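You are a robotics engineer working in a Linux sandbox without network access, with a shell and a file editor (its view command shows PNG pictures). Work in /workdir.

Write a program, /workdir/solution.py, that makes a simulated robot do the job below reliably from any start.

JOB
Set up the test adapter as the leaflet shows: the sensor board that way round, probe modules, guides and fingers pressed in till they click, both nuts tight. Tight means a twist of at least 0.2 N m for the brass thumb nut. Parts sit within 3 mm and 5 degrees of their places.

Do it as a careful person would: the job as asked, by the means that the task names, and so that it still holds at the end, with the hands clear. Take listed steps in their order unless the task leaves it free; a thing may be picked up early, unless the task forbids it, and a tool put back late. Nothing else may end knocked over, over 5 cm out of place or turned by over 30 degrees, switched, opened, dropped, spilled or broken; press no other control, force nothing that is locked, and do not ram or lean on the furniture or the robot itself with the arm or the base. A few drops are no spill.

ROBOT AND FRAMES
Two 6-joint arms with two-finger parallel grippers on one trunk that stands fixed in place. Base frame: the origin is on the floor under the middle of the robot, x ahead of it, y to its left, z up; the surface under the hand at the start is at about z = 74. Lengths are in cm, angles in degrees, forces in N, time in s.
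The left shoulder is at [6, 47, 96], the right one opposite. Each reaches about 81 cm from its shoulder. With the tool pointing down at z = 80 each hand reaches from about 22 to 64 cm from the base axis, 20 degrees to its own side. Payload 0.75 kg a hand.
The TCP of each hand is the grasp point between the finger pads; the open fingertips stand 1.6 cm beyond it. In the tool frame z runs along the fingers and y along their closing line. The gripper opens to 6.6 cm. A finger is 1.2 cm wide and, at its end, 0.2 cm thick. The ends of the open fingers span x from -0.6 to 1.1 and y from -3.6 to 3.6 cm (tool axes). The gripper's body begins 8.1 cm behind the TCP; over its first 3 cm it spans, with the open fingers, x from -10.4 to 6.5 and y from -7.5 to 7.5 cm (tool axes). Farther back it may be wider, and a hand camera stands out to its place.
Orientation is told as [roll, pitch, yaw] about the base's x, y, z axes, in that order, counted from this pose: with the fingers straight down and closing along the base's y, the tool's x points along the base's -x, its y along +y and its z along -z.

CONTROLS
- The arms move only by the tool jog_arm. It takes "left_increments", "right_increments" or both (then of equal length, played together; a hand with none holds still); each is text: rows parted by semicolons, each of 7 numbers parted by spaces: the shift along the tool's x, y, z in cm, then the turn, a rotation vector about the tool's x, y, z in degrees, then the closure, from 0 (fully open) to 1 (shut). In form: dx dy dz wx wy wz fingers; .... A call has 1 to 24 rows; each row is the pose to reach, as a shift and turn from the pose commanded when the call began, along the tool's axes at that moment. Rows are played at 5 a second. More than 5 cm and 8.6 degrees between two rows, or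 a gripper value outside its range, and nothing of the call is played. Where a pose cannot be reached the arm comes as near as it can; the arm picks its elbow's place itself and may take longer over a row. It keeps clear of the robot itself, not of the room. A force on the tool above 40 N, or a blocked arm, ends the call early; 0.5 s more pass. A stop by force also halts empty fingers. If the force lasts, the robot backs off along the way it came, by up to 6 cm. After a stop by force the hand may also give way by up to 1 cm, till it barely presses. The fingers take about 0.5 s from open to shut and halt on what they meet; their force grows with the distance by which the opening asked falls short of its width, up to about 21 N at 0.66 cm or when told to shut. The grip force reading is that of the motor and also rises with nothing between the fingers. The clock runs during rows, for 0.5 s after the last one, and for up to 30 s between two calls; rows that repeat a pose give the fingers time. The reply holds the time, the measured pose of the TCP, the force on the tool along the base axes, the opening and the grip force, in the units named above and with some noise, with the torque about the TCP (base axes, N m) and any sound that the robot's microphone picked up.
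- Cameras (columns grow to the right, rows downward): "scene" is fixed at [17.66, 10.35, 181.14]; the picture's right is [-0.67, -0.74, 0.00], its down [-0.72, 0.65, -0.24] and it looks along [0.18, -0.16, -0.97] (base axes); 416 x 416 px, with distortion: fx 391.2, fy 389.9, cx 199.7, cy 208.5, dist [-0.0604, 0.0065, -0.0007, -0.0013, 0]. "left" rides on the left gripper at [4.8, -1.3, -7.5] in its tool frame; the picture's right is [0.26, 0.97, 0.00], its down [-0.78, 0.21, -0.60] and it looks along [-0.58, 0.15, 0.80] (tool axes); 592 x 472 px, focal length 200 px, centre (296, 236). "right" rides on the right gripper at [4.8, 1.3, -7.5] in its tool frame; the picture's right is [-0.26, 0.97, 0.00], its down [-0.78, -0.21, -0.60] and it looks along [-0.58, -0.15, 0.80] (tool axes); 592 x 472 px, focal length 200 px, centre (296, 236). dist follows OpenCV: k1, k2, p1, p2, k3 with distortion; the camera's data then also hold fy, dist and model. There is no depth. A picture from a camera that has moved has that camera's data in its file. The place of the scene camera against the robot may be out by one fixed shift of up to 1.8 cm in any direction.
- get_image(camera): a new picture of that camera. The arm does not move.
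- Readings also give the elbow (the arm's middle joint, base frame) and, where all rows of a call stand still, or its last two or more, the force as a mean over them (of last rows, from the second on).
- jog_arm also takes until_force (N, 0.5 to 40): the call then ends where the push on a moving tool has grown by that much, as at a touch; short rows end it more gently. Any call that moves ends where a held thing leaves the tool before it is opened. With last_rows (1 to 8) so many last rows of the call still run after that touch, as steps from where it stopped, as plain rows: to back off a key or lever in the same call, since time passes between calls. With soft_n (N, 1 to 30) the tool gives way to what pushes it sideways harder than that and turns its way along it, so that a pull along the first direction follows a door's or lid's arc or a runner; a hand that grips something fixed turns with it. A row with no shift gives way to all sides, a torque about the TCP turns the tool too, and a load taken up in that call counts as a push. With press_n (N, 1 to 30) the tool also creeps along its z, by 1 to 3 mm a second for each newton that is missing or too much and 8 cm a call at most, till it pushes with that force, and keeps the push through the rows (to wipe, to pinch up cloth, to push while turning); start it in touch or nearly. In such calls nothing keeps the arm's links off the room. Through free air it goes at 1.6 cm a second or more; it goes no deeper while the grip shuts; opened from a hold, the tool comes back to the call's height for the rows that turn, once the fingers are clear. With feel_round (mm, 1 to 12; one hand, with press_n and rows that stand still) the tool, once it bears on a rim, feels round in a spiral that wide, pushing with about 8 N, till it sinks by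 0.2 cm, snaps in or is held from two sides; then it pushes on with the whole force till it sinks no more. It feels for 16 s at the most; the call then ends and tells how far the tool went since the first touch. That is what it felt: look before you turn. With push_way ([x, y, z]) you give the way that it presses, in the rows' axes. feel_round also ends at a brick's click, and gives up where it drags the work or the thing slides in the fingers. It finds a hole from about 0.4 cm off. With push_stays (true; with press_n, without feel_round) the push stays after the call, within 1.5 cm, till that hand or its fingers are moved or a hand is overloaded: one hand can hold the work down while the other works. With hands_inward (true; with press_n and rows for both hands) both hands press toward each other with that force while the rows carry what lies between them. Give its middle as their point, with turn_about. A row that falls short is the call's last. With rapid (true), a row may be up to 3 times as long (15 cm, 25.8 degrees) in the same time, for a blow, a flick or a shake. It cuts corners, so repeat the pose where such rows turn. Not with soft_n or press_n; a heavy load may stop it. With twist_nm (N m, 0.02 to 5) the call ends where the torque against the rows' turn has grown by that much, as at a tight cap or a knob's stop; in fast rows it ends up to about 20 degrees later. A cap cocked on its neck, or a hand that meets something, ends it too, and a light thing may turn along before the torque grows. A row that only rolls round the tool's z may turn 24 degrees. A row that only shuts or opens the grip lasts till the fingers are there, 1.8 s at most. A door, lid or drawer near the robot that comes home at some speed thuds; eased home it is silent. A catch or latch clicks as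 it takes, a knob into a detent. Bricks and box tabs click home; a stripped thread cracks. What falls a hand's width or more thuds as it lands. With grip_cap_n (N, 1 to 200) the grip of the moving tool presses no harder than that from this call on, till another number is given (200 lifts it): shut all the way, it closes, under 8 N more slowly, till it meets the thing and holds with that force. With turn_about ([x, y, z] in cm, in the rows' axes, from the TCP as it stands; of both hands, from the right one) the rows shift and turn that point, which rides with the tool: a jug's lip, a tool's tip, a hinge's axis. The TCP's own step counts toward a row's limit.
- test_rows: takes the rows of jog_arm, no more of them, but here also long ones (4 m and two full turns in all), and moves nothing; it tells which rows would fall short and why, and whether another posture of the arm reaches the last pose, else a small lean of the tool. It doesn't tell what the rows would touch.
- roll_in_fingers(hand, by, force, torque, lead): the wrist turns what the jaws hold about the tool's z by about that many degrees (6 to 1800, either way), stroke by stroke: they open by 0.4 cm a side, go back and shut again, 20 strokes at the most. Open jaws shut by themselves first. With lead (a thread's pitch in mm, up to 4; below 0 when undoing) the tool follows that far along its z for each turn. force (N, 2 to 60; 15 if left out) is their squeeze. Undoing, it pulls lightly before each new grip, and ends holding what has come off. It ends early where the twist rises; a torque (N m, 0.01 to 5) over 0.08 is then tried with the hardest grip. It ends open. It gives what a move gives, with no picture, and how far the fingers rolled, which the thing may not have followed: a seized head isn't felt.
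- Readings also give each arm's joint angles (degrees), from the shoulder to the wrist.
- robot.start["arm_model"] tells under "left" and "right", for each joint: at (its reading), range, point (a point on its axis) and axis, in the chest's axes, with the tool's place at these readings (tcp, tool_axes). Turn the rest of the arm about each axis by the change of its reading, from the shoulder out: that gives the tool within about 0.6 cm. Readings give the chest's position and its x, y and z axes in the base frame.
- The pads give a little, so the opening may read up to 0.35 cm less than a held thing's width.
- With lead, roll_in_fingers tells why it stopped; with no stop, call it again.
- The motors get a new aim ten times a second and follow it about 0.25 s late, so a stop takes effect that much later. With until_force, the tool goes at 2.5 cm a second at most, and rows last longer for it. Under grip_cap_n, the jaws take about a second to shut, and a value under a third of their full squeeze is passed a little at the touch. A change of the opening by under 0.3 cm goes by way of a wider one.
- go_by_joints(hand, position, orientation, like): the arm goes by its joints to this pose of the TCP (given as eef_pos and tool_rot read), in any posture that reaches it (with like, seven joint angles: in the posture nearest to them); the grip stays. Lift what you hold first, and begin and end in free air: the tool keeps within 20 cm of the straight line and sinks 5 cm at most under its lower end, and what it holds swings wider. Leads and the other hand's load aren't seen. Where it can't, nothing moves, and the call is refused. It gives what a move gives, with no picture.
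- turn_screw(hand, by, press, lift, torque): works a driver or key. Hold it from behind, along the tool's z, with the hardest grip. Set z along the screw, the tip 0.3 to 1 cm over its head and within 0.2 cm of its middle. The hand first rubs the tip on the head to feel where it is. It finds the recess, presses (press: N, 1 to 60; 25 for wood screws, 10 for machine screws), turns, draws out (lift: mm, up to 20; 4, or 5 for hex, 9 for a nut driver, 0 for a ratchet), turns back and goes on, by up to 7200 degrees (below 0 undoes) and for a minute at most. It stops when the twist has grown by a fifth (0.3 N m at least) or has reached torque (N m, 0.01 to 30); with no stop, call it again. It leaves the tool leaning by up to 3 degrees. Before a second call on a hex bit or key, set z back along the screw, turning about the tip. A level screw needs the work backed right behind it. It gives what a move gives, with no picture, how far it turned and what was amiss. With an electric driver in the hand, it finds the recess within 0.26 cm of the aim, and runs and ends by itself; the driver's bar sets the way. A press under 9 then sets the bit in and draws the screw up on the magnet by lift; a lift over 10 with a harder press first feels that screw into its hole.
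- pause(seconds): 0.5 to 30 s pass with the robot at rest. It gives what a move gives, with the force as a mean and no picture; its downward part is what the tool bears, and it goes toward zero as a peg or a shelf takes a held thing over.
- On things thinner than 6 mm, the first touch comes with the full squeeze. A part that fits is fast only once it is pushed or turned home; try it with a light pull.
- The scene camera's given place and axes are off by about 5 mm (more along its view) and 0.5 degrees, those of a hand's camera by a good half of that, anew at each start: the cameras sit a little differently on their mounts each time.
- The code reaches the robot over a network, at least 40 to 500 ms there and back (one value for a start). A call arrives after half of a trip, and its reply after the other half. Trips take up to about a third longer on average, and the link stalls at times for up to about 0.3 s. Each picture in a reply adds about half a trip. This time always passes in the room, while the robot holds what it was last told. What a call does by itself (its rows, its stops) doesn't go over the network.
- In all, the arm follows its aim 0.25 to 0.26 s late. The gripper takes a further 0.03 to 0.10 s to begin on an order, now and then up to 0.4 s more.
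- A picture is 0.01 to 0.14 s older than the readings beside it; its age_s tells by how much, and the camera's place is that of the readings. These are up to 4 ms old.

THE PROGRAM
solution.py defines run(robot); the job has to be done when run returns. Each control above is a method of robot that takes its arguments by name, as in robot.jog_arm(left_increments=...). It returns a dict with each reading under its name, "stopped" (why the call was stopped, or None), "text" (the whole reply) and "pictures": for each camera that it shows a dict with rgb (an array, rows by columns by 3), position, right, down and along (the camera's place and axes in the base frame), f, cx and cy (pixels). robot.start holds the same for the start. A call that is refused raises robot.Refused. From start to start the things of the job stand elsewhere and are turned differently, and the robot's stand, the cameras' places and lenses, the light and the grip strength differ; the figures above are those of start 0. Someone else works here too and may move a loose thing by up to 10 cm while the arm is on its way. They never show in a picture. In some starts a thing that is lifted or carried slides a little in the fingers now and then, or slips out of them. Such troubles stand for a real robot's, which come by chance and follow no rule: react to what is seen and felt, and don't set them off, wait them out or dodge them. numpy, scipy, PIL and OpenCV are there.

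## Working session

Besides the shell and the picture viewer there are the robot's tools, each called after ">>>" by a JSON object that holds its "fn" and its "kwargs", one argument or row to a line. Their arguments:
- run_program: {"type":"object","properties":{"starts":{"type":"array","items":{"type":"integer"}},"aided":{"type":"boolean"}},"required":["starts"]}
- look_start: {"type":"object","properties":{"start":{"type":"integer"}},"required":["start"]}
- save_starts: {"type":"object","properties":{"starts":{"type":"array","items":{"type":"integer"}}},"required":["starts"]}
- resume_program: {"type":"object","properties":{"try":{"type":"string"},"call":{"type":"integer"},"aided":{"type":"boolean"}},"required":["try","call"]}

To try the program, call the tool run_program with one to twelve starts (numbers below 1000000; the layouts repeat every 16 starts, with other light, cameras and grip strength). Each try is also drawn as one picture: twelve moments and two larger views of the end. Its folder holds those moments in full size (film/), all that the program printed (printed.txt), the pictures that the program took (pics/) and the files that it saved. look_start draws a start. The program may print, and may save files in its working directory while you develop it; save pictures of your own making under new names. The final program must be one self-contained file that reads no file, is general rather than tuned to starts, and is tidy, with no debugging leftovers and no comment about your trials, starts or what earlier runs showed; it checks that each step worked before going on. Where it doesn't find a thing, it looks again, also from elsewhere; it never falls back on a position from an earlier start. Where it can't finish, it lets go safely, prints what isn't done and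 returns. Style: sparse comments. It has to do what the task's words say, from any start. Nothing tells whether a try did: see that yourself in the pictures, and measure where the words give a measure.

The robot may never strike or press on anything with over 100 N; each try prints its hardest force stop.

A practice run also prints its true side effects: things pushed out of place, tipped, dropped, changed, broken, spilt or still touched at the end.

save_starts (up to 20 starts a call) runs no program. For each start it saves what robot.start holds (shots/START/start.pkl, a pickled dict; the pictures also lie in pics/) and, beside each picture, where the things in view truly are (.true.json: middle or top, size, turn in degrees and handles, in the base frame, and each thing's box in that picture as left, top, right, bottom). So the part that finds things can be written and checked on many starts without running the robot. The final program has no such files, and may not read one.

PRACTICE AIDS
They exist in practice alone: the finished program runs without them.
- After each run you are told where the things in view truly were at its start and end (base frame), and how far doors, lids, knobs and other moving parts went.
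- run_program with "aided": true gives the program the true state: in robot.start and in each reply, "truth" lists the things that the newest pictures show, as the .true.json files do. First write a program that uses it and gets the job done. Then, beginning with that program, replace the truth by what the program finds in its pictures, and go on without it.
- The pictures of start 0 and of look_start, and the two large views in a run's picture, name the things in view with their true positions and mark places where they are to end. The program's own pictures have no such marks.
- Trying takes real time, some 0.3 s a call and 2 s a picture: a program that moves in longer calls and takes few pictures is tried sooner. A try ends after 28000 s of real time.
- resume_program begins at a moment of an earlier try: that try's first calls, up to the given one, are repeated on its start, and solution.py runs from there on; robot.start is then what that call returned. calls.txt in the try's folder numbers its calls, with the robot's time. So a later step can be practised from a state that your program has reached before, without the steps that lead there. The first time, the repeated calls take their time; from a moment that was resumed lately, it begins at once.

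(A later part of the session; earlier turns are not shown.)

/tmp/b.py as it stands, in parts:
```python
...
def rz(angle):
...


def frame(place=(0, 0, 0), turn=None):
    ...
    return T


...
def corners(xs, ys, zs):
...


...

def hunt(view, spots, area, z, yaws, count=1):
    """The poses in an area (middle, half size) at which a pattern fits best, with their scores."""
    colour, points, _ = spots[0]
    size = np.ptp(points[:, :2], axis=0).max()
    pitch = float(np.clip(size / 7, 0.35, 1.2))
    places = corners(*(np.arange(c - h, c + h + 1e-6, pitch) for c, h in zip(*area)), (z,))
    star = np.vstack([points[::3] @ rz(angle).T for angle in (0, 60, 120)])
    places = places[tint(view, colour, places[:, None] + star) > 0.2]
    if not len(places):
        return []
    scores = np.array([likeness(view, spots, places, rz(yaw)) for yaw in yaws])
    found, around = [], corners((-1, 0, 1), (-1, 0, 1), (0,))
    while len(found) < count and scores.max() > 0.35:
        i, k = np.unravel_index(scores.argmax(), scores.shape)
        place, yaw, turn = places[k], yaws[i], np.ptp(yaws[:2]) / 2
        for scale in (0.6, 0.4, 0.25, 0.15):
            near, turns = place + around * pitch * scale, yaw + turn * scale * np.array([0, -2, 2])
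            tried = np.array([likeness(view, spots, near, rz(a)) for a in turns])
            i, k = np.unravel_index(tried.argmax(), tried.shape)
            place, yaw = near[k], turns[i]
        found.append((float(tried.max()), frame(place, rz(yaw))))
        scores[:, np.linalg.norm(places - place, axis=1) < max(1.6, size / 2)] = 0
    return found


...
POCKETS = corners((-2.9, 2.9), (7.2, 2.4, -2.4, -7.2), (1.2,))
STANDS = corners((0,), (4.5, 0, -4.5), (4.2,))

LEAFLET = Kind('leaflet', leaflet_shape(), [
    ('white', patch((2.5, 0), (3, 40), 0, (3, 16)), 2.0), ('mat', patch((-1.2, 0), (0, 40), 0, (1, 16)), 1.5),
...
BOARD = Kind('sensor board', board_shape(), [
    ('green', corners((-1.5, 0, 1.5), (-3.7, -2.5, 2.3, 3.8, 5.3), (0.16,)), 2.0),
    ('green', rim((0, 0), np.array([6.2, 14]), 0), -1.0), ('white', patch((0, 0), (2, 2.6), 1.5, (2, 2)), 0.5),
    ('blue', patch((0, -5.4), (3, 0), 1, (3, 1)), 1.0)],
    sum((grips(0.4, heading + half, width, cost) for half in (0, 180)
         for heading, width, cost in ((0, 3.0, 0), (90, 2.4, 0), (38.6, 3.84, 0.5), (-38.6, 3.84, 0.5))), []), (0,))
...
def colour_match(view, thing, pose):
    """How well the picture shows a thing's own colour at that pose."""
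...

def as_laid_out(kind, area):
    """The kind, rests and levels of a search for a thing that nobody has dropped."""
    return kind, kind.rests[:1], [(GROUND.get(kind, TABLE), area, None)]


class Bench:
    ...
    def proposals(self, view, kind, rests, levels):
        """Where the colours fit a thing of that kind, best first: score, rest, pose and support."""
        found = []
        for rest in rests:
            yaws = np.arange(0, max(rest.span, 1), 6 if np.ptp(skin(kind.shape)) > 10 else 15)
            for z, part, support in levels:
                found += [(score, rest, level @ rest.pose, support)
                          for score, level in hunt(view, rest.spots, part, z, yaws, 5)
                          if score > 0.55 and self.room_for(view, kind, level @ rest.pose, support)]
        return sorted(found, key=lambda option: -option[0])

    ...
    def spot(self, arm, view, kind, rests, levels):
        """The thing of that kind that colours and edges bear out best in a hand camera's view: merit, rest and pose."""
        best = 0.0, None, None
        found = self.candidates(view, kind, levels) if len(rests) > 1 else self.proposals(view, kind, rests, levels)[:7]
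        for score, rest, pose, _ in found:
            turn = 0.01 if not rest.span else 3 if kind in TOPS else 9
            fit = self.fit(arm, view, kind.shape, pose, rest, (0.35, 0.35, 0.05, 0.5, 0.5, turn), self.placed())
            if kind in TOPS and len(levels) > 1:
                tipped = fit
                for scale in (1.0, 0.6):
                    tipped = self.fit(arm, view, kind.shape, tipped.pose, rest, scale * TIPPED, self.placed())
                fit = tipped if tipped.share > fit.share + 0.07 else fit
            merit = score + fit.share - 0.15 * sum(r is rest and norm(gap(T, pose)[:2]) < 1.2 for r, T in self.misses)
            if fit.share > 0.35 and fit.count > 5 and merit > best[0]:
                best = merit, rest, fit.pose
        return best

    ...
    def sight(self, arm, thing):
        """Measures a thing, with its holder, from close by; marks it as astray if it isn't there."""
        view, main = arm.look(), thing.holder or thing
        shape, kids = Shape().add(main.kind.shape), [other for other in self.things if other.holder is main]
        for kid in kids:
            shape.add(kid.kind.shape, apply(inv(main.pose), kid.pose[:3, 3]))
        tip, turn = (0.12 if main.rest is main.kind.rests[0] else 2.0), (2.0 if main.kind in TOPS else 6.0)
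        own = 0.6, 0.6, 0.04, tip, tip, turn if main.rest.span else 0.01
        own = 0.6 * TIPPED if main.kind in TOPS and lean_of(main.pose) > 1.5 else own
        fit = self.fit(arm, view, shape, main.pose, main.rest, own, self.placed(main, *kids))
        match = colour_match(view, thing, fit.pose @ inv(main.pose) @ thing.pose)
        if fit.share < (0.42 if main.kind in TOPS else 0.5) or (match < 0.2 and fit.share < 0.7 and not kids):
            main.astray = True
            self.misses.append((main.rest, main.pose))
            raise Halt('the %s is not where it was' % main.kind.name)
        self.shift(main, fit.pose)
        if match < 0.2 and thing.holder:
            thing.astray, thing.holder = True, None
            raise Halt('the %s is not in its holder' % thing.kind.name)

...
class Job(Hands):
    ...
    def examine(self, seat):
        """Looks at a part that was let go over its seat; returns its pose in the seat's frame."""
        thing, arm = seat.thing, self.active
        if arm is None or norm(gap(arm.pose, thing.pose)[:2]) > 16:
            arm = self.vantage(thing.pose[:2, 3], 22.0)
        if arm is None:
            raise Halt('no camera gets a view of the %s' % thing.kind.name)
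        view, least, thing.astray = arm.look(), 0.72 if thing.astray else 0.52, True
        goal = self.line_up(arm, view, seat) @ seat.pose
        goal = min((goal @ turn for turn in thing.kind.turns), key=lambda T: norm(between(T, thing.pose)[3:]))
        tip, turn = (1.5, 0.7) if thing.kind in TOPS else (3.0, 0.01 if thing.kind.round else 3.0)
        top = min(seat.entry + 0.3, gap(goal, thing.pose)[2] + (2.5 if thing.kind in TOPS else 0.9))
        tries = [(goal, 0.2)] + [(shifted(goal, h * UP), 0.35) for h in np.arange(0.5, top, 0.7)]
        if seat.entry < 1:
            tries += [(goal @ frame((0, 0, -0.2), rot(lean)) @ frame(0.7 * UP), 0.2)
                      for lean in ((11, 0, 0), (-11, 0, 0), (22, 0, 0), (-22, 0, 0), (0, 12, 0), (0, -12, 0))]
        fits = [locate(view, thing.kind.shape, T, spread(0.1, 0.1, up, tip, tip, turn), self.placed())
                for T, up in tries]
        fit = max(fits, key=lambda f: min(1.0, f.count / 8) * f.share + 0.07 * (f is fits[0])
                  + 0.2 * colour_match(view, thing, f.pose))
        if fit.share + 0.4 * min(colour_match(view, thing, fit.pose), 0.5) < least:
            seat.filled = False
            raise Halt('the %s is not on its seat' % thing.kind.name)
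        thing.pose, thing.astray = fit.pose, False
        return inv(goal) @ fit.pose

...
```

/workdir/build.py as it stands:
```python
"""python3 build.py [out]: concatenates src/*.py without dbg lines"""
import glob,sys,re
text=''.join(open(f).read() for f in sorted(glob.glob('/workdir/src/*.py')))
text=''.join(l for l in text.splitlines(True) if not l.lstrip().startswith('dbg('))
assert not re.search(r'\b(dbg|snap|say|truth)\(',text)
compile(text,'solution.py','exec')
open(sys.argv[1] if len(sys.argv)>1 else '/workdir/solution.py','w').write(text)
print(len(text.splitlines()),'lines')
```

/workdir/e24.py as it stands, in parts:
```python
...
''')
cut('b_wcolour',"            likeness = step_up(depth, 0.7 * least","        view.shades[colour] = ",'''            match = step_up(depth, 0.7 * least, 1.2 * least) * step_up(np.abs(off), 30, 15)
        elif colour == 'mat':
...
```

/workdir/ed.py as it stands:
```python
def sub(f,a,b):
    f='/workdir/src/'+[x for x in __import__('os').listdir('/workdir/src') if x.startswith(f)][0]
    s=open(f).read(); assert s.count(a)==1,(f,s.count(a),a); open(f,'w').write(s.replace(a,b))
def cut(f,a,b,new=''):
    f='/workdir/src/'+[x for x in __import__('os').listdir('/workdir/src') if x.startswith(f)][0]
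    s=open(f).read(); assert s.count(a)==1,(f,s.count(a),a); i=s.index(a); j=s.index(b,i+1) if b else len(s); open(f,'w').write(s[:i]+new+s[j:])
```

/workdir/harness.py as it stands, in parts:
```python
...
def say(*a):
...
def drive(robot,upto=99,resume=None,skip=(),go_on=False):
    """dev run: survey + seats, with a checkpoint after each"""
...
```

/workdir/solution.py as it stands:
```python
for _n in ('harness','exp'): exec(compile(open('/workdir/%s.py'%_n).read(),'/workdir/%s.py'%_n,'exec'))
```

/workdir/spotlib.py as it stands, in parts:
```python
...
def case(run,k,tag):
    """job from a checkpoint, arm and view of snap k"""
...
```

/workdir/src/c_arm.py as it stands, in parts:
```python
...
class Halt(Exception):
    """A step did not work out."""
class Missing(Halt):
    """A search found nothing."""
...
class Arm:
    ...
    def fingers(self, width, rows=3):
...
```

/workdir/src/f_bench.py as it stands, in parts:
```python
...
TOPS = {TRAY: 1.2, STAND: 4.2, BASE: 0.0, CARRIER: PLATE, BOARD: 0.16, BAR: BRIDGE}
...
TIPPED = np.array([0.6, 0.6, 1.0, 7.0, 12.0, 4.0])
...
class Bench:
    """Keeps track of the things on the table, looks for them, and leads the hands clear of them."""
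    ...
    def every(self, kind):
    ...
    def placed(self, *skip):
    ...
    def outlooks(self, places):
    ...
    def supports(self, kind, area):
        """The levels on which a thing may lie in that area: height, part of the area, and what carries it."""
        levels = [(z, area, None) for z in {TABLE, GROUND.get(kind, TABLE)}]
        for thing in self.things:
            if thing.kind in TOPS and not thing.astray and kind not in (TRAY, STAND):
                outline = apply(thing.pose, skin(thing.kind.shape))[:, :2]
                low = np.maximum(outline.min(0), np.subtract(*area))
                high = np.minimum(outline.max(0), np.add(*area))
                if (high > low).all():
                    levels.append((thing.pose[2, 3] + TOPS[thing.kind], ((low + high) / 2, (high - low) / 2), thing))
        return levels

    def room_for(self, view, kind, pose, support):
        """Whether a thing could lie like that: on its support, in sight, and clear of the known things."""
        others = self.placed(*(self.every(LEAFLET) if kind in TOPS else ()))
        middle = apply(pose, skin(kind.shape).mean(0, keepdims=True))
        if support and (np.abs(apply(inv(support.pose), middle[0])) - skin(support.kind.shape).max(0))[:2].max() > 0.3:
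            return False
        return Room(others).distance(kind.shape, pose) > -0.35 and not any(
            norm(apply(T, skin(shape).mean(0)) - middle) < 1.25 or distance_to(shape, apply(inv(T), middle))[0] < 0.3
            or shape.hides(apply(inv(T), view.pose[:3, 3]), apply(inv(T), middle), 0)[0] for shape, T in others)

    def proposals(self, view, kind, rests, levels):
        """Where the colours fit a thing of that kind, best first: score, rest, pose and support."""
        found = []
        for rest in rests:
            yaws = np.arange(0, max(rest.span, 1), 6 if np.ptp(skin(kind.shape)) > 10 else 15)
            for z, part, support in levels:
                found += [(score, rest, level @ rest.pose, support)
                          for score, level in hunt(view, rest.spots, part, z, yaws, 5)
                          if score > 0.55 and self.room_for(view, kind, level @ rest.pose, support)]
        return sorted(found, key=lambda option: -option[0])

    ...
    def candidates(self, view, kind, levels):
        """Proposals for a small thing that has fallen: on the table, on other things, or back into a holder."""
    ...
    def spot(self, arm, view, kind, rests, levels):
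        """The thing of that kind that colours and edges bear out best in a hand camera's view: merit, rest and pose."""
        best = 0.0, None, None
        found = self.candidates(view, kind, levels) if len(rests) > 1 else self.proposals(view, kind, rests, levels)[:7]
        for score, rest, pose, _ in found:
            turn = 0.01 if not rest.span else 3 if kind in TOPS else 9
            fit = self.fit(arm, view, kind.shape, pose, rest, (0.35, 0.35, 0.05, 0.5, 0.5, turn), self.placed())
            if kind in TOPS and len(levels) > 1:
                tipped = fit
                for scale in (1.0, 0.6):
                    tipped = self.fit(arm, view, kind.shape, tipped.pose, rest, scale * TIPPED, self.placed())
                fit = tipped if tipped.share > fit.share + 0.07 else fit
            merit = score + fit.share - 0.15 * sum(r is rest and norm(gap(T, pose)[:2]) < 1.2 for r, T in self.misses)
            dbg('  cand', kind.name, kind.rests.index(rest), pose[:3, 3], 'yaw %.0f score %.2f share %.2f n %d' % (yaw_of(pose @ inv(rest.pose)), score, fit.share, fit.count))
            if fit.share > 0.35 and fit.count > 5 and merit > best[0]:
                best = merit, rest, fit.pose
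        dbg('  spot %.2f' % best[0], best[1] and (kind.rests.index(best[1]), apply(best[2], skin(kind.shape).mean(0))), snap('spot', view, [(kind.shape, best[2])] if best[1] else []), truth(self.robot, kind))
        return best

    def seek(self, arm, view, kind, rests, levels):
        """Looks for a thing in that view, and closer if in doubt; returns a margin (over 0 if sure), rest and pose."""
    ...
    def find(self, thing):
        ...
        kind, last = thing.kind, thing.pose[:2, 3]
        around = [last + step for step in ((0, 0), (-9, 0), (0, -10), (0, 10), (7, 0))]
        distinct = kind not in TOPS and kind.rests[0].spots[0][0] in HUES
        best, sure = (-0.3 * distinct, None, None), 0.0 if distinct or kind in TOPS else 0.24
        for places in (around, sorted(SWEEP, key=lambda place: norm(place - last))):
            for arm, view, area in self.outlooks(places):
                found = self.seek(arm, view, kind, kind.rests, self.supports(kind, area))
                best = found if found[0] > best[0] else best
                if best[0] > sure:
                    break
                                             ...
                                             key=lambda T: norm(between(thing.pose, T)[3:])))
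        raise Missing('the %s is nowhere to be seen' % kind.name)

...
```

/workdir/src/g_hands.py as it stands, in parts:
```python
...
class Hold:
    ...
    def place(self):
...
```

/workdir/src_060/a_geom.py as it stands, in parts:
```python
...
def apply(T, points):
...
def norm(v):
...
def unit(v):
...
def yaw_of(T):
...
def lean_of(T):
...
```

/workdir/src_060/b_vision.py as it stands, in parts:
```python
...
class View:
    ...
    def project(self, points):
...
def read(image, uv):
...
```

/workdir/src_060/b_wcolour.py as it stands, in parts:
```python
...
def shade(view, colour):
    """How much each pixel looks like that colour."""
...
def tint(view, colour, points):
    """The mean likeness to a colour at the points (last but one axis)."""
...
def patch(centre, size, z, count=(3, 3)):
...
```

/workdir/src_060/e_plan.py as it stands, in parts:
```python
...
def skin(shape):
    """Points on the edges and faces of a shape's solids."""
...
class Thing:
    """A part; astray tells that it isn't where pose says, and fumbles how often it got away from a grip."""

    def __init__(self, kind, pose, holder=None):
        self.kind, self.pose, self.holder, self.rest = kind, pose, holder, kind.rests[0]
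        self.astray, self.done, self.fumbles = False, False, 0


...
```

View /workdir/v/a.png

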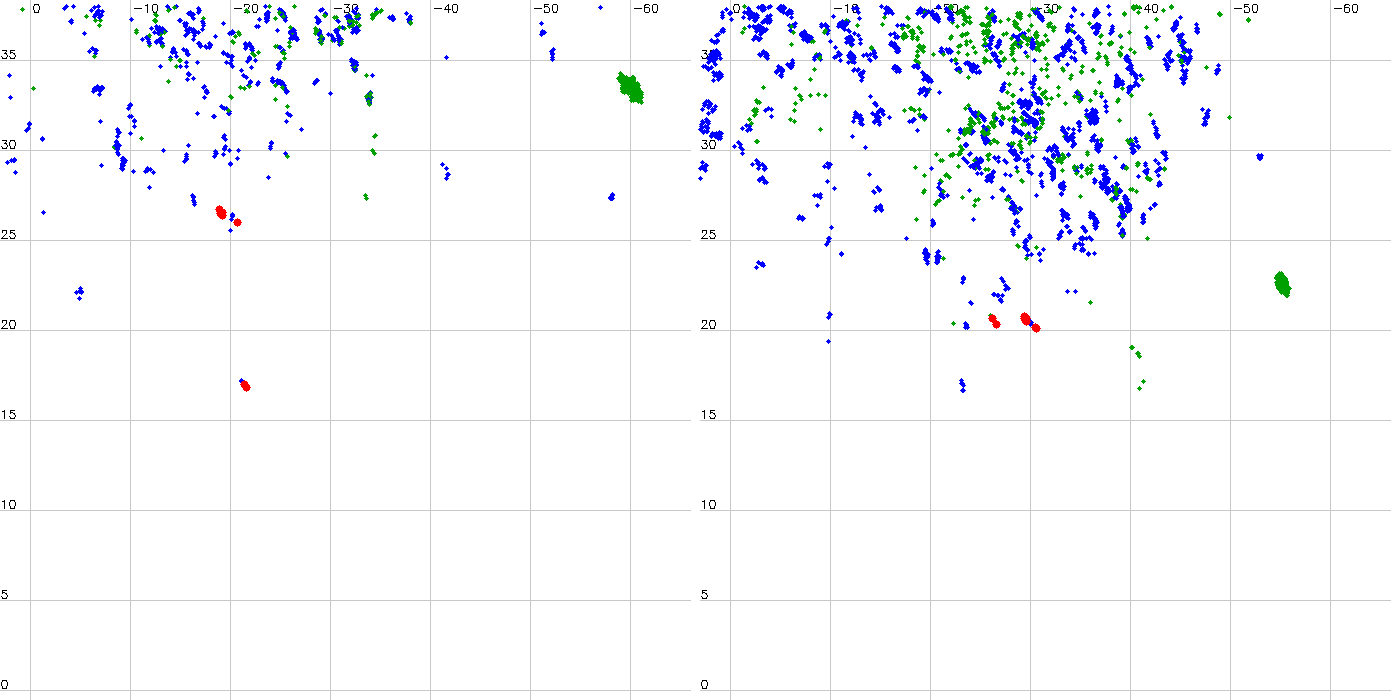

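```bash
cd /workdir; cp -r src src_061; cat > e26.py <<'E'
from ed import *
cut('f_bench','''        levels = [(z, area, None) for z in {TABLE, GROUND.get(kind, TABLE)}]''','''    def room_for(''','''        levels = [(z, area, None) for z in {TABLE, GROUND.get(kind, TABLE)}]
        overhang = 4.0 * (kind in TOPS)
        for thing in self.things:
            if thing.kind in TOPS and not thing.astray and kind not in (TRAY, STAND):
                outline = apply(thing.pose, skin(thing.kind.shape))[:, :2]
                low = np.maximum(outline.min(0) - overhang, np.subtract(*area))
                high = np.minimum(outline.max(0) + overhang, np.add(*area))
                if (high > low).all():
                    levels.append((thing.pose[2, 3] + TOPS[thing.kind], ((low + high) / 2, (high - low) / 2),
                                   None if overhang else thing))
        return levels

''')
E
python3 e26.py; cat > t73.py <<'E'
exec(open('/workdir/spotlib.py').read())
def dbg(*a):
    if a and a[0]=='  cand' and V: print(*a)
V=len(sys.argv)>1
run='061_start415'
for k in (105,106,107,108,109,110,111,112,114,115,122,123):
    job,seats,arm,v=case(run,k,'s10'); th=job.every(BOARD)[0]; th.astray=True
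    eye=v.pose[:3,3]; d=unit(v.pose[:3,2]+0.25*arm.pose[:3,2]); at=eye+d*(74-eye[2])/d[2]
    area=(at[:2],(14,14)); t0=time.time()
    merit,rest,pose=job.spot(arm,v,th.kind,th.kind.rests,job.supports(th.kind,area))
    print(k,'%.2f'%merit,rest and (pose[:3,3],'%.0f %.0f'%(yaw_of(pose),lean_of(pose))),'%.1fs'%(time.time()-t0))
E
python3 t73.py v
```

```text
  cand sensor board 0 [49.54 20.08 76.17] yaw -33 score 0.74 share 0.75 n 121
  cand sensor board 0 [44.08 19.72 76.17] yaw -124 score 0.58 share 0.51 n 51
  cand sensor board 0 [44.68 20.1  75.2 ] yaw -130 score 0.56 share 0.53 n 44
  cand sensor board 0 [44.74 18.9  74.  ] yaw -116 score 0.55 share 0.28 n 24
105 1.49 (array([49.7 , 19.88, 75.85]), '-38 17') 1.5s
  cand sensor board 0 [49.36 19.9  76.17] yaw -32 score 0.86 share 0.84 n 95
  cand sensor board 0 [55.36 21.4  76.17] yaw 56 score 0.56 share 0.37 n 11
106 1.70 (array([49.75, 19.84, 75.94]), '-38 16') 0.8s
107 0.00 None 0.1s
108 0.00 None 0.1s
  cand sensor board 0 [49.6  19.63 75.2 ] yaw -37 score 0.70 share 0.84 n 75
  cand sensor board 0 [50.08 20.08 76.17] yaw -32 score 0.65 share 0.84 n 76
  cand sensor board 0 [49.9  20.11 74.  ] yaw -37 score 0.61 share 0.83 n 75
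  cand sensor board 0 [49.96 26.35 75.2 ] yaw -147 score 0.61 share 0.45 n 13
  cand sensor board 0 [50.02 26.08 76.17] yaw -149 score 0.60 share 0.31 n 12
109 1.54 (array([49.72, 19.84, 76.01]), '-38 18') 1.5s
110 0.00 None 0.1s
  cand sensor board 0 [49.6  19.72 76.17] yaw -46 score 0.84 share 0.81 n 108
111 1.65 (array([49.79, 19.93, 75.86]), '-38 17') 0.7s
112 0.00 None 0.1s
  cand sensor board 0 [49.6  19.9  76.17] yaw -36 score 0.79 share 0.79 n 64
114 1.58 (array([49.54, 19.86, 75.96]), '-38 14') 0.6s
115 0.00 None 0.1s
  cand sensor board 0 [49.51 20.38 76.17] yaw -36 score 0.75 share 0.77 n 123
  cand sensor board 0 [49.51 19.88 75.2 ] yaw -31 score 0.75 share 0.77 n 123
  cand sensor board 0 [44.23 19.58 75.2 ] yaw -121 score 0.58 share 0.53 n 44
  cand sensor board 0 [44.23 19.9  76.17] yaw -124 score 0.58 share 0.53 n 52
122 1.52 (array([49.71, 19.9 , 75.84]), '-38 17') 1.8s
123 0.00 None 0.1s
```

```bash
cd /workdir; cat > e27.py <<'E'
from ed import *
sub('f_bench','''    def proposals(self, view, kind, rests, levels):''','''    def proposals(self, view, kind, rests, levels, least=0.55):''')
sub('f_bench','''if score > 0.55 and self.room_for(view, kind, level @ rest.pose, support)]''','''if score > least and self.room_for(view, kind, level @ rest.pose, support)]''')
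cut('f_bench','''        best = 0.0, None, None
        found = self.candidates''','''            dbg('  cand',''','''        best, plate = (0.0, None, None), kind in TOPS and len(levels) > 1
        found = self.candidates(view, kind, levels) if len(rests) > 1 else \\
            self.proposals(view, kind, rests, levels, 0.38 if plate else 0.55)[:7]
        for score, rest, pose, _ in found:
            turn = 0.01 if not rest.span else 3 if kind in TOPS else 9
            fit = self.fit(arm, view, kind.shape, pose, rest, (0.35, 0.35, 0.05, 0.5, 0.5, turn), self.placed())
            if plate:  # a fallen plate may lie tipped, and its sheen may hide its colour
                tipped = fit
                for scale in (1.0, 0.6):
                    tipped = self.fit(arm, view, kind.shape, tipped.pose, rest, scale * TIPPED, self.placed())
                fit = tipped if tipped.share > fit.share + 0.07 else fit
                score += 0.35 * (fit.share > 0.7 and fit.count > 60)
            merit = score + fit.share - 0.15 * sum(r is rest and norm(gap(T, pose)[:2]) < 1.2 for r, T in self.misses)
''')
sub('f_bench','''        around = [last + step for step in ((0, 0), (-9, 0), (0, -10), (0, 10), (7, 0))]
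''','''        shift = 3.0 * rz(137 * thing.searches)[:2, 0] * bool(thing.searches)
        around = [last + step for step in ((0, 0), (-9, 0), (0, -10), (0, 10), (7, 0))]
''')
sub('f_bench','''            for arm, view, area in self.outlooks(places):
                found = self.seek(arm, view, kind, kind.rests, self.supports(kind, area))''','''            for arm, view, area in self.outlooks(places + shift):
                found = self.seek(arm, view, kind, kind.rests, self.supports(kind, area))''')
sub('f_bench','''        raise Missing(''','''        thing.searches += 1
        raise Missing(''')
sub('e_plan','''    """A part; astray tells that it isn't where pose says, and fumbles how often it got away from a grip."""''','''    """A part; astray tells that it isn't where pose says; fumbles and searches count the ones that failed."""''')
sub('e_plan','''self.astray, self.done, self.fumbles = False, False, 0''','''self.astray, self.done, self.fumbles, self.searches = False, False, 0, 0''')
E
python3 e27.py; echo "Thing.searches=0" >> harness.py; python3 t73.py v; sed -n '/def find(self/,/raise Missing/p' src/f_bench.py
```

```text
  cand sensor board 0 [49.54 20.08 76.17] yaw -33 score 1.09 share 0.75 n 121
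  cand sensor board 0 [44.08 19.72 76.17] yaw -124 score 0.58 share 0.51 n 51
  cand sensor board 0 [44.68 20.1  75.2 ] yaw -130 score 0.56 share 0.53 n 44
  cand sensor board 0 [44.74 18.9  74.  ] yaw -116 score 0.55 share 0.28 n 24
  cand sensor board 0 [45.28 14.4  75.2 ] yaw -47 score 0.46 share 0.28 n 34
  cand sensor board 0 [45.28 14.38 76.17] yaw -46 score 0.46 share 0.28 n 42
  cand sensor board 0 [50.08  2.4  75.2 ] yaw 158 score 0.43 share 0.26 n 9
105 1.84 (array([49.7 , 19.88, 75.85]), '-38 17') 2.7s
  cand sensor board 0 [49.36 19.9  76.17] yaw -32 score 1.21 share 0.84 n 95
  cand sensor board 0 [55.36 21.4  76.17] yaw 56 score 0.56 share 0.37 n 11
  cand sensor board 0 [51.58 17.2  76.17] yaw -67 score 0.50 share 0.26 n 25
  cand sensor board 0 [55.06 25.72 76.17] yaw 118 score 0.43 share 0.29 n 18
  cand sensor board 0 [43.99  1.78 74.  ] yaw 36 score 0.43 share 0.00 n 0
  cand sensor board 0 [43.33  3.16 75.2 ] yaw -150 score 0.43 share 0.00 n 0
  cand sensor board 0 [61.96 22.12 76.17] yaw -167 score 0.43 share 0.33 n 5
106 2.05 (array([49.75, 19.84, 75.94]), '-38 16') 1.9s
  cand sensor board 0 [45.62 15.42 75.2 ] yaw -44 score 0.54 share 0.17 n 10
  cand sensor board 0 [44.54 16.74 74.  ] yaw -65 score 0.54 share 0.46 n 6
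  cand sensor board 0 [45.44 16.3  76.17] yaw -66 score 0.53 share 0.33 n 12
  cand sensor board 0 [51.32 14.98 76.17] yaw 50 score 0.47 share 0.15 n 19
  cand sensor board 0 [ 54.48 -10.98  78.8 ] yaw 159 score 0.44 share 0.47 n 13
  cand sensor board 0 [52.64 -7.86 74.  ] yaw 32 score 0.43 share 0.36 n 2
  cand sensor board 0 [51.84 -5.88 76.2 ] yaw -151 score 0.43 share 0.24 n 7
107 1.00 (array([43.26, 17.27, 74.05]), '-65 15') 2.1s
  cand sensor board 0 [51.46 21.27 76.17] yaw 8 score 0.46 share 0.24 n 24
  cand sensor board 0 [55.54 12.69 74.  ] yaw -128 score 0.43 share 0.00 n 0
  cand sensor board 0 [65.14 33.39 74.  ] yaw -88 score 0.43 share 0.07 n 2
  cand sensor board 0 [63.04 35.55 75.2 ] yaw -38 score 0.43 share 0.11 n 4
  cand sensor board 0 [55.54 13.41 75.2 ] yaw 45 score 0.43 share 0.00 n 0
  cand sensor board 0 [52.18 11.79 75.2 ] yaw 167 score 0.43 share 0.08 n 1
  cand sensor board 0 [51.6  12.99 76.2 ] yaw 174 score 0.43 share 0.26 n 12
108 0.00 None 1.9s
  cand sensor board 0 [49.6  19.63 75.2 ] yaw -37 score 1.05 share 0.84 n 75
  cand sensor board 0 [50.08 20.08 76.17] yaw -32 score 1.00 share 0.84 n 76
  cand sensor board 0 [49.9  20.11 74.  ] yaw -37 score 0.96 share 0.83 n 75
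  cand sensor board 0 [49.96 26.35 75.2 ] yaw -147 score 0.61 share 0.45 n 13
  cand sensor board 0 [50.02 26.08 76.17] yaw -149 score 0.60 share 0.31 n 12
  cand sensor board 0 [54.4  25.18 76.17] yaw 139 score 0.47 share 0.36 n 31
  cand sensor board 0 [55.12 20.92 76.17] yaw 58 score 0.47 share 0.19 n 26
109 1.89 (array([49.72, 19.84, 76.01]), '-38 18') 2.6s
  cand sensor board 0 [50.31 20.2  76.17] yaw 113 score 0.44 share 0.44 n 42
  cand sensor board 0 [55.59 25.18 76.17] yaw 124 score 0.44 share 0.34 n 29
  cand sensor board 0 [64.59 31.71 74.  ] yaw -40 score 0.43 share 0.11 n 1
  cand sensor board 0 [49.11  7.53 75.2 ] yaw 166 score 0.43 share 0.00 n 0
  cand sensor board 0 [64.59 28.89 75.2 ] yaw -94 score 0.43 share 0.08 n 1
  cand sensor board 0 [52.14  8.43 76.2 ] yaw -132 score 0.43 share 0.22 n 7
  cand sensor board 0 [51.3   9.99 78.8 ] yaw -138 score 0.43 share 0.23 n 12
110 0.89 (array([48.94, 20.29, 74.87]), '128 32') 2.2s
  cand sensor board 0 [49.6  19.72 76.17] yaw -46 score 1.19 share 0.81 n 108
  cand sensor board 0 [42.7  18.7  76.17] yaw -83 score 0.48 share 0.18 n 11
  cand sensor board 0 [44.05 17.65 75.2 ] yaw -67 score 0.47 share 0.25 n 26
  cand sensor board 0 [43.39 19.75 74.  ] yaw -99 score 0.47 share 0.18 n 9
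  cand sensor board 0 [48.91 -5.21 74.  ] yaw -152 score 0.43 share 0.41 n 9
  cand sensor board 0 [48.19 -5.21 75.2 ] yaw -148 score 0.43 share 0.24 n 6
  cand sensor board 0 [62.08 11.2  76.17] yaw -104 score 0.43 share 0.36 n 20
111 2.00 (array([49.79, 19.93, 75.86]), '-38 17') 2.1s
  cand sensor board 0 [51.87 15.71 76.17] yaw -94 score 0.48 share 0.30 n 14
  cand sensor board 0 [63.63 35.57 74.  ] yaw -84 score 0.43 share 0.01 n 0
  cand sensor board 0 [62.49 35.39 75.2 ] yaw -84 score 0.43 share 0.01 n 0
  cand sensor board 0 [66.81 40.01 75.2 ] yaw -158 score 0.43 share 0.00 n 0
  cand sensor board 0 [53.52 11.87 76.2 ] yaw -76 score 0.43 share 0.17 n 2
  cand sensor board 0 [67.77 40.49 74.  ] yaw -160 score 0.43 share 0.00 n 0
  cand sensor board 0 [54.99 14.99 75.2 ] yaw 50 score 0.42 share 0.32 n 8
112 0.00 None 1.6s
  cand sensor board 0 [49.6  19.9  76.17] yaw -36 score 1.14 share 0.79 n 64
  cand sensor board 0 [47.52 23.23 75.2 ] yaw 179 score 0.52 share 0.50 n 15
  cand sensor board 0 [49.92 23.59 74.  ] yaw 168 score 0.51 share 0.59 n 15
  cand sensor board 0 [46.6  23.38 76.17] yaw 176 score 0.51 share 0.53 n 17
  cand sensor board 0 [51.28 25.   76.17] yaw 128 score 0.48 share 0.70 n 15
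  cand sensor board 0 [34.32  8.47 75.2 ] yaw -146 score 0.43 share 0.00 n 0
  cand sensor board 0 [33.12  4.57 74.  ] yaw -86 score 0.43 share 0.15 n 1
114 1.93 (array([49.54, 19.86, 75.96]), '-38 14') 1.6s
  cand sensor board 0 [49.55 20.38 76.17] yaw 136 score 0.84 share 0.77 n 90
  cand sensor board 0 [51.17  9.39 74.  ] yaw -154 score 0.46 share 0.00 n 0
  cand sensor board 0 [49.92 10.11 76.2 ] yaw -159 score 0.46 share 0.29 n 12
  cand sensor board 0 [55.19 25.9  76.17] yaw 142 score 0.45 share 0.44 n 38
  cand sensor board 0 [64.07 32.79 74.  ] yaw -40 score 0.43 share 0.06 n 1
  cand sensor board 0 [49.37  8.19 75.2 ] yaw 162 score 0.43 share 0.36 n 7
  cand sensor board 0 [63.83 29.67 75.2 ] yaw -90 score 0.43 share 0.06 n 1
115 1.61 (array([49.77, 19.87, 75.76]), '142 17') 1.5s
  cand sensor board 0 [49.51 20.38 76.17] yaw -36 score 1.10 share 0.77 n 123
  cand sensor board 0 [49.51 19.88 75.2 ] yaw -31 score 1.10 share 0.77 n 123
  cand sensor board 0 [44.23 19.58 75.2 ] yaw -121 score 0.58 share 0.53 n 44
  cand sensor board 0 [44.23 19.9  76.17] yaw -124 score 0.58 share 0.53 n 52
  cand sensor board 0 [44.53 18.68 74.  ] yaw -107 score 0.52 share 0.20 n 13
  cand sensor board 0 [44.71 15.1  76.17] yaw -44 score 0.47 share 0.43 n 68
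  cand sensor board 0 [53.22  3.62 76.2 ] yaw -142 score 0.43 share 0.10 n 2
122 1.87 (array([49.71, 19.9 , 75.84]), '-38 17') 2.5s
  cand sensor board 0 [49.55 20.32 76.17] yaw 134 score 0.85 share 0.75 n 93
  cand sensor board 0 [48.65 16.48 76.17] yaw 0 score 0.45 share 0.26 n 23
  cand sensor board 0 [64.43 32.12 74.  ] yaw 140 score 0.43 share 0.08 n 1
  cand sensor board 0 [49.13  7.64 75.2 ] yaw 166 score 0.43 share 0.00 n 0
  cand sensor board 0 [64.43 28.82 75.2 ] yaw -94 score 0.43 share 0.10 n 2
  cand sensor board 0 [52.02  8.66 76.2 ] yaw -136 score 0.43 share 0.20 n 6
  cand sensor board 0 [51.6   9.56 78.8 ] yaw 42 score 0.43 share 0.30 n 18
123 1.60 (array([49.7 , 19.9 , 75.96]), '142 16') 1.8s
    def find(self, thing):
        """Looks for a thing that has gone astray: near its last place first, then all over the table."""
        kind, last = thing.kind, thing.pose[:2, 3]
        shift = 3.0 * rz(137 * thing.searches)[:2, 0] * bool(thing.searches)
        around = [last + step for step in ((0, 0), (-9, 0), (0, -10), (0, 10), (7, 0))]
        distinct = kind not in TOPS and kind.rests[0].spots[0][0] in HUES
        best, sure = (-0.3 * distinct, None, None), 0.0 if distinct or kind in TOPS else 0.24
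        for places in (around, sorted(SWEEP, key=lambda place: norm(place - last))):
            for arm, view, area in self.outlooks(places + shift):
                found = self.seek(arm, view, kind, kind.rests, self.supports(kind, area))
                best = found if found[0] > best[0] else best
                if best[0] > sure:
                    break
            margin, rest, pose = best
            if rest and (distinct or margin > sure or places is not around):
                thing.holder = None if kind in TOPS else self.holder_of(kind, pose)
                thing.rest, thing.astray, thing.fumbles = rest, False, thing.fumbles + 2 * (margin <= 0)
                return self.shift(thing, min((pose @ turn for turn in kind.turns[:1 if kind.round else 2]),
                                             key=lambda T: norm(between(thing.pose, T)[3:])))
        thing.searches += 1
        raise Missing('the %s is nowhere to be seen' % kind.name)
```

```bash
cd /workdir; sed -n '/^def read/,/^def /p;/^class View/,/^def /p' src/b_vision.py | head -70; cat > t74.py <<'E'
exec(open('/workdir/spotlib.py').read())
run='061_start415'
T=None
for k in (105,106,109,110,111,114,115,122,123):
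    job,seats,arm,v=case(run,k,'s10'); th=job.every(BOARD)[0]; th.astray=True
    if T is None:
        T=job.spot(arm,v,th.kind,th.kind.rests,job.supports(th.kind,((49,19),(5,5))))[2]
    shade(v,'blue')
    out=[]
    for pts in (patch((0,-5.42),(2.6,0),1.0,(4,1)),patch((0,5.42),(2.6,0),1.0,(4,1)),BOARD.rests[0].spots[0][1]):
        uv=v.project(apply(T,pts))[None]; r,b=(read(v.tones[i],uv).mean() for i in (0,1))
        out.append('hue %4.0f depth %.2f b %.2f blue %.2f green %.2f'%(np.degrees(np.arctan2(b-.14,r-.23)),np.hypot(b-.14,r-.23),b-.14,tint(v,'blue',apply(T,pts)[None])[0],tint(v,'green',apply(T,pts)[None])[0]))
    print(k,' | '.join(out))
E
python3 t74.py
```

```text
class View:
    """One picture; pose is the camera's frame (right, down, along)."""

    def __init__(self, picture):
        self.rgb = np.ascontiguousarray(picture['rgb'][:, :, :3])
        self.image = cv2.GaussianBlur(self.rgb.astype(np.float32), (0, 0), 0.6)
        self.light = cv2.GaussianBlur((self.rgb.astype(np.float32) / 255) ** 2.2, (0, 0), 0.6)
        self.focal = np.array([picture['f'], picture.get('fy', picture['f'])], float)
        self.centre = np.array([picture['cx'], picture['cy']], float) - 0.5
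        self.dist = picture.get('dist')
        u, _, vt = np.linalg.svd(np.array([picture['right'], picture['down'], picture['along']], float).T)
        self.pose = frame(picture['position'], u @ vt)
        self.free = np.zeros(self.rgb.shape[:2], np.uint8)
        self.free[3:-3, 3:-3] = 1

    def pixels(self, local):
        xy = local[..., :2] / np.maximum(local[..., 2:], 0.3)
        if self.dist is not None:
            k1, k2, p1, p2, k3 = self.dist
            x, y = np.clip(xy[..., 0], -1.2, 1.2), np.clip(xy[..., 1], -1.2, 1.2)
            r2 = x * x + y * y
            k = 1 + r2 * (k1 + r2 * (k2 + r2 * k3))
            xy = np.stack([x * k + 2 * p1 * x * y + p2 * (r2 + 2 * x * x),
                           y * k + p1 * (r2 + 2 * y * y) + 2 * p2 * x * y], -1)
        return xy * self.focal + self.centre

    def project(self, points):
        return self.pixels(apply(inv(self.pose), points))

    def sees(self, uv):
        h, w = self.free.shape
        uv = np.rint(uv).astype(int)
        return self.free[np.clip(uv[..., 1], 0, h - 1), np.clip(uv[..., 0], 0, w - 1)] > 0


def read(image, uv):
def read(image, uv):
    uv = np.asarray(uv, np.float32)
    return cv2.remap(image, uv[..., 0], uv[..., 1], cv2.INTER_LINEAR, borderMode=cv2.BORDER_REPLICATE)


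class Fit:
    """A fitted pose, its information matrix, and how well the picture bears it out."""

    def __init__(self, pose, info, share, count):
        self.pose, self.info, self.share, self.count = pose, info, share, count


def visible_edges(view, shape, T, others=(), pitch=4.0):
105 hue  126 depth 0.62 b 0.50 blue 1.00 green 0.00 | hue -149 depth 0.09 b -0.05 blue 0.00 green 0.00 | hue -148 depth 0.34 b -0.18 blue 0.00 green 0.33
106 hue  125 depth 0.60 b 0.49 blue 1.00 green 0.00 | hue -145 depth 0.53 b -0.30 blue 0.00 green 0.75 | hue -144 depth 0.48 b -0.28 blue 0.04 green 0.59
109 hue  139 depth 0.75 b 0.49 blue 0.30 green 0.30 | hue -151 depth 0.62 b -0.30 blue 0.00 green 0.75 | hue -152 depth 0.79 b -0.37 blue 0.07 green 0.72
110 hue  122 depth 0.46 b 0.39 blue 1.00 green 0.00 | hue -148 depth 0.34 b -0.18 blue 0.00 green 0.33 | hue -145 depth 0.36 b -0.21 blue 0.00 green 0.35
111 hue  127 depth 0.66 b 0.53 blue 1.00 green 0.00 | hue -150 depth 0.55 b -0.28 blue 0.00 green 0.75 | hue -149 depth 0.50 b -0.26 blue 0.00 green 0.54
114 hue  125 depth 0.50 b 0.41 blue 1.00 green 0.00 | hue -138 depth 0.12 b -0.08 blue 0.30 green 0.30 | hue -142 depth 0.43 b -0.26 blue 0.10 green 0.57
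115 hue  121 depth 0.45 b 0.38 blue 1.00 green 0.00 | hue -149 depth 0.42 b -0.21 blue 0.00 green 0.60 | hue -145 depth 0.36 b -0.21 blue 0.00 green 0.37
122 hue  125 depth 0.62 b 0.50 blue 1.00 green 0.00 | hue -147 depth 0.10 b -0.06 blue 0.00 green 0.00 | hue -147 depth 0.35 b -0.19 blue 0.00 green 0.33
123 hue  121 depth 0.45 b 0.39 blue 1.00 green 0.00 | hue -147 depth 0.33 b -0.18 blue 0.00 green 0.32 | hue -144 depth 0.36 b -0.21 blue 0.00 green 0.34
```

```bash
cd /workdir; cat > e28.py <<'E'
from ed import *
sub('f_bench','''def as_laid_out(''','''def turned_round(view, kind, pose):
    """Whether this is the sensor board, with its blue connector at the other end than that pose has it."""
    own, other = tint(view, 'blue', np.array([apply(T, CONNECTOR) for T in (pose, pose @ HALF_TURN)]))
    return kind is BOARD and other > own + 0.35


def as_laid_out(''')
sub('e_plan','''STANDS = corners((0,), (4.5, 0, -4.5), (4.2,))
''','''STANDS = corners((0,), (4.5, 0, -4.5), (4.2,))
CONNECTOR, HALF_TURN = patch((0, -5.4), (3, 0), 1, (3, 1)), frame(turn=rz(180))
''')
sub('e_plan',"('blue', patch((0, -5.4), (3, 0), 1, (3, 1)), 1.0)]","('blue', CONNECTOR, 1.0)]")
sub('f_bench',"                best = merit, rest, fit.pose\n","                best = merit, rest, fit.pose @ HALF_TURN if turned_round(view, kind, fit.pose) else fit.pose\n")
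sub('f_bench','''        if fit.share < (0.42 if main.kind in TOPS else 0.5) or (match < 0.2 and fit.share < 0.7 and not kids):
''','''        if fit.share < (0.42 if main.kind in TOPS else 0.5) or (match < 0.2 and fit.share < 0.7 and not kids) \\
                or turned_round(view, main.kind, fit.pose):
''')
sub('h_job','''        if fit.share + 0.4 * min(colour_match(view, thing, fit.pose), 0.5) < least:
''','''        if fit.share + 0.4 * min(colour_match(view, thing, fit.pose), 0.5) < least \\
                or turned_round(view, thing.kind, fit.pose):
''')
sub('b_wcolour','def hunt(view, spots, area, z, yaws, count=1):','def hunt(view, spots, area, z, yaws, count=1, faint=False):')
sub('b_wcolour','places[:, None] + star) > 0.2]','places[:, None] + star) > (0.1 if faint else 0.2)]')
sub('f_bench','def proposals(self, view, kind, rests, levels, least=0.55):','def proposals(self, view, kind, rests, levels, faint=False):')
sub('f_bench','''hunt(view, rest.spots, part, z, yaws, 5)
                          if score > least and self''','''hunt(view, rest.spots, part, z, yaws, 5, faint)
                          if score > (0.46 if faint else 0.55) and self''')
sub('f_bench','''self.proposals(view, kind, rests, levels, 0.38 if plate else 0.55)[:7]''','''self.proposals(view, kind, rests, levels, plate)[:7]''')
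sub('f_bench','''                          if score > (0.46 if faint else 0.55) and self.room_for(view, kind, level @ rest.pose, support)]''','''                          if score > 0.55 - 0.1 * faint and self.room_for(view, kind, level @ rest.pose, support)]''')
E
python3 e28.py; python3 t73.py v | grep -v "score 0.[45]"; python3 build.py /tmp/b.py; python3 lint.py /tmp/b.py
```

```text
  cand sensor board 0 [49.54 20.08 76.17] yaw -33 score 1.09 share 0.75 n 121
105 1.84 (array([49.7 , 19.88, 75.85]), '-38 17') 2.7s
  cand sensor board 0 [49.3  19.9  76.17] yaw -33 score 1.21 share 0.84 n 95
106 2.05 (array([49.75, 19.84, 75.94]), '-38 16') 1.0s
107 0.00 None 1.5s
  cand sensor board 0 [49.24 20.07 75.2 ] yaw -40 score 1.06 share 0.79 n 74
  cand sensor board 0 [49.72 20.37 76.17] yaw -47 score 1.01 share 0.82 n 104
108 1.85 (array([49.74, 19.51, 75.09]), '-39 13') 0.9s
  cand sensor board 0 [49.6  19.63 75.2 ] yaw -37 score 1.05 share 0.84 n 75
  cand sensor board 0 [50.08 20.08 76.17] yaw -32 score 1.00 share 0.84 n 76
  cand sensor board 0 [49.9  20.11 74.  ] yaw -37 score 0.96 share 0.83 n 75
  cand sensor board 0 [49.96 26.35 75.2 ] yaw -147 score 0.61 share 0.45 n 13
  cand sensor board 0 [50.02 26.08 76.17] yaw -149 score 0.60 share 0.31 n 12
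109 1.89 (array([49.72, 19.84, 76.01]), '-38 18') 2.1s
  cand sensor board 0 [49.47 20.19 75.2 ] yaw -40 score 1.09 share 0.84 n 103
  cand sensor board 0 [49.95 20.14 76.17] yaw -42 score 1.08 share 0.84 n 102
110 1.93 (array([49.7 , 19.87, 75.88]), '-38 17') 1.1s
  cand sensor board 0 [49.18 20.2  76.17] yaw -60 score 1.00 share 0.81 n 109
111 1.81 (array([49.79, 19.93, 75.85]), '-38 17') 1.5s
112 0.00 None 0.6s
  cand sensor board 0 [49.6  19.9  76.17] yaw -36 score 1.14 share 0.79 n 64
114 1.93 (array([49.54, 19.86, 75.96]), '-38 14') 1.2s
  cand sensor board 0 [49.67 20.08 76.17] yaw -40 score 1.08 share 0.83 n 97
115 1.92 (array([49.71, 19.86, 75.86]), '-38 16') 1.4s
  cand sensor board 0 [49.51 20.38 76.17] yaw -36 score 1.10 share 0.77 n 123
  cand sensor board 0 [49.51 19.88 75.2 ] yaw -31 score 1.10 share 0.77 n 123
122 1.87 (array([49.71, 19.9 , 75.84]), '-38 17') 2.5s
  cand sensor board 0 [49.37 20.   75.2 ] yaw -40 score 1.09 share 0.83 n 101
  cand sensor board 0 [49.67 20.02 76.17] yaw -41 score 1.07 share 0.83 n 101
123 1.92 (array([49.71, 19.87, 75.89]), '-38 17') 1.1s
2381 lines
long lines 0
```

```bash
cd /workdir; cat >> harness.py <<'E'
def dropping_plates(seed,times=2):
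    """dev: lets plates fall out of the fingers somewhere on their carries"""
    rng=np.random.default_rng(seed); go=Bench.go; count={}; last=[None]
    def patched(self,arm,T):
        h=self.hold
        if h and h.arm is arm and h is not last[0] and h.thing.kind in TOPS:
            last[0]=h; n=count.get(h.thing.kind,0)
            if n<times and rng.random()<(.95,.4)[n>0]:
                count[h.thing.kind]=n+1
                def follow(path,width=None):
                    del arm.follow
                    k=int(rng.random()*len(path)); arm.follow(path[:k+1]); say('DROP',h.thing.kind.name,'at',h.place[:3,3])
                    arm.fingers(arm.width+.8,4); arm.fingers(0,4); raise Halt('dropped on purpose')
                arm.follow=follow
        return go(self,arm,T)
    Bench.go=patched
E
cat > exp.py <<'E'
ATTEMPTS=7
def run(robot):
    sig=int(abs(robot.start['left_eef_pos'][0]*1000+robot.start['right_eef_pos'][1]*77))
    if sig%4==0:
        say('FLIP test',sig%8)
        survey=Bench.survey; real=turned_round
        def patched(self):
            survey(self); b=self.every(BOARD)[0]; b.pose=b.pose@HALF_TURN
        Bench.survey=patched
        if sig%8==0:
            globals()['turned_round']=lambda *a: False
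            slip=Job.slip_on
            def slip_on(self,seat):
                slip(self,seat)
                if seat.kind is BOARD: globals()['turned_round']=real
            Job.slip_on=slip_on
    else: dropping_plates(sig)
    drive(robot,upto=15,skip=(0,1,2,3,4,5))
E
```

```text
(no output)
```

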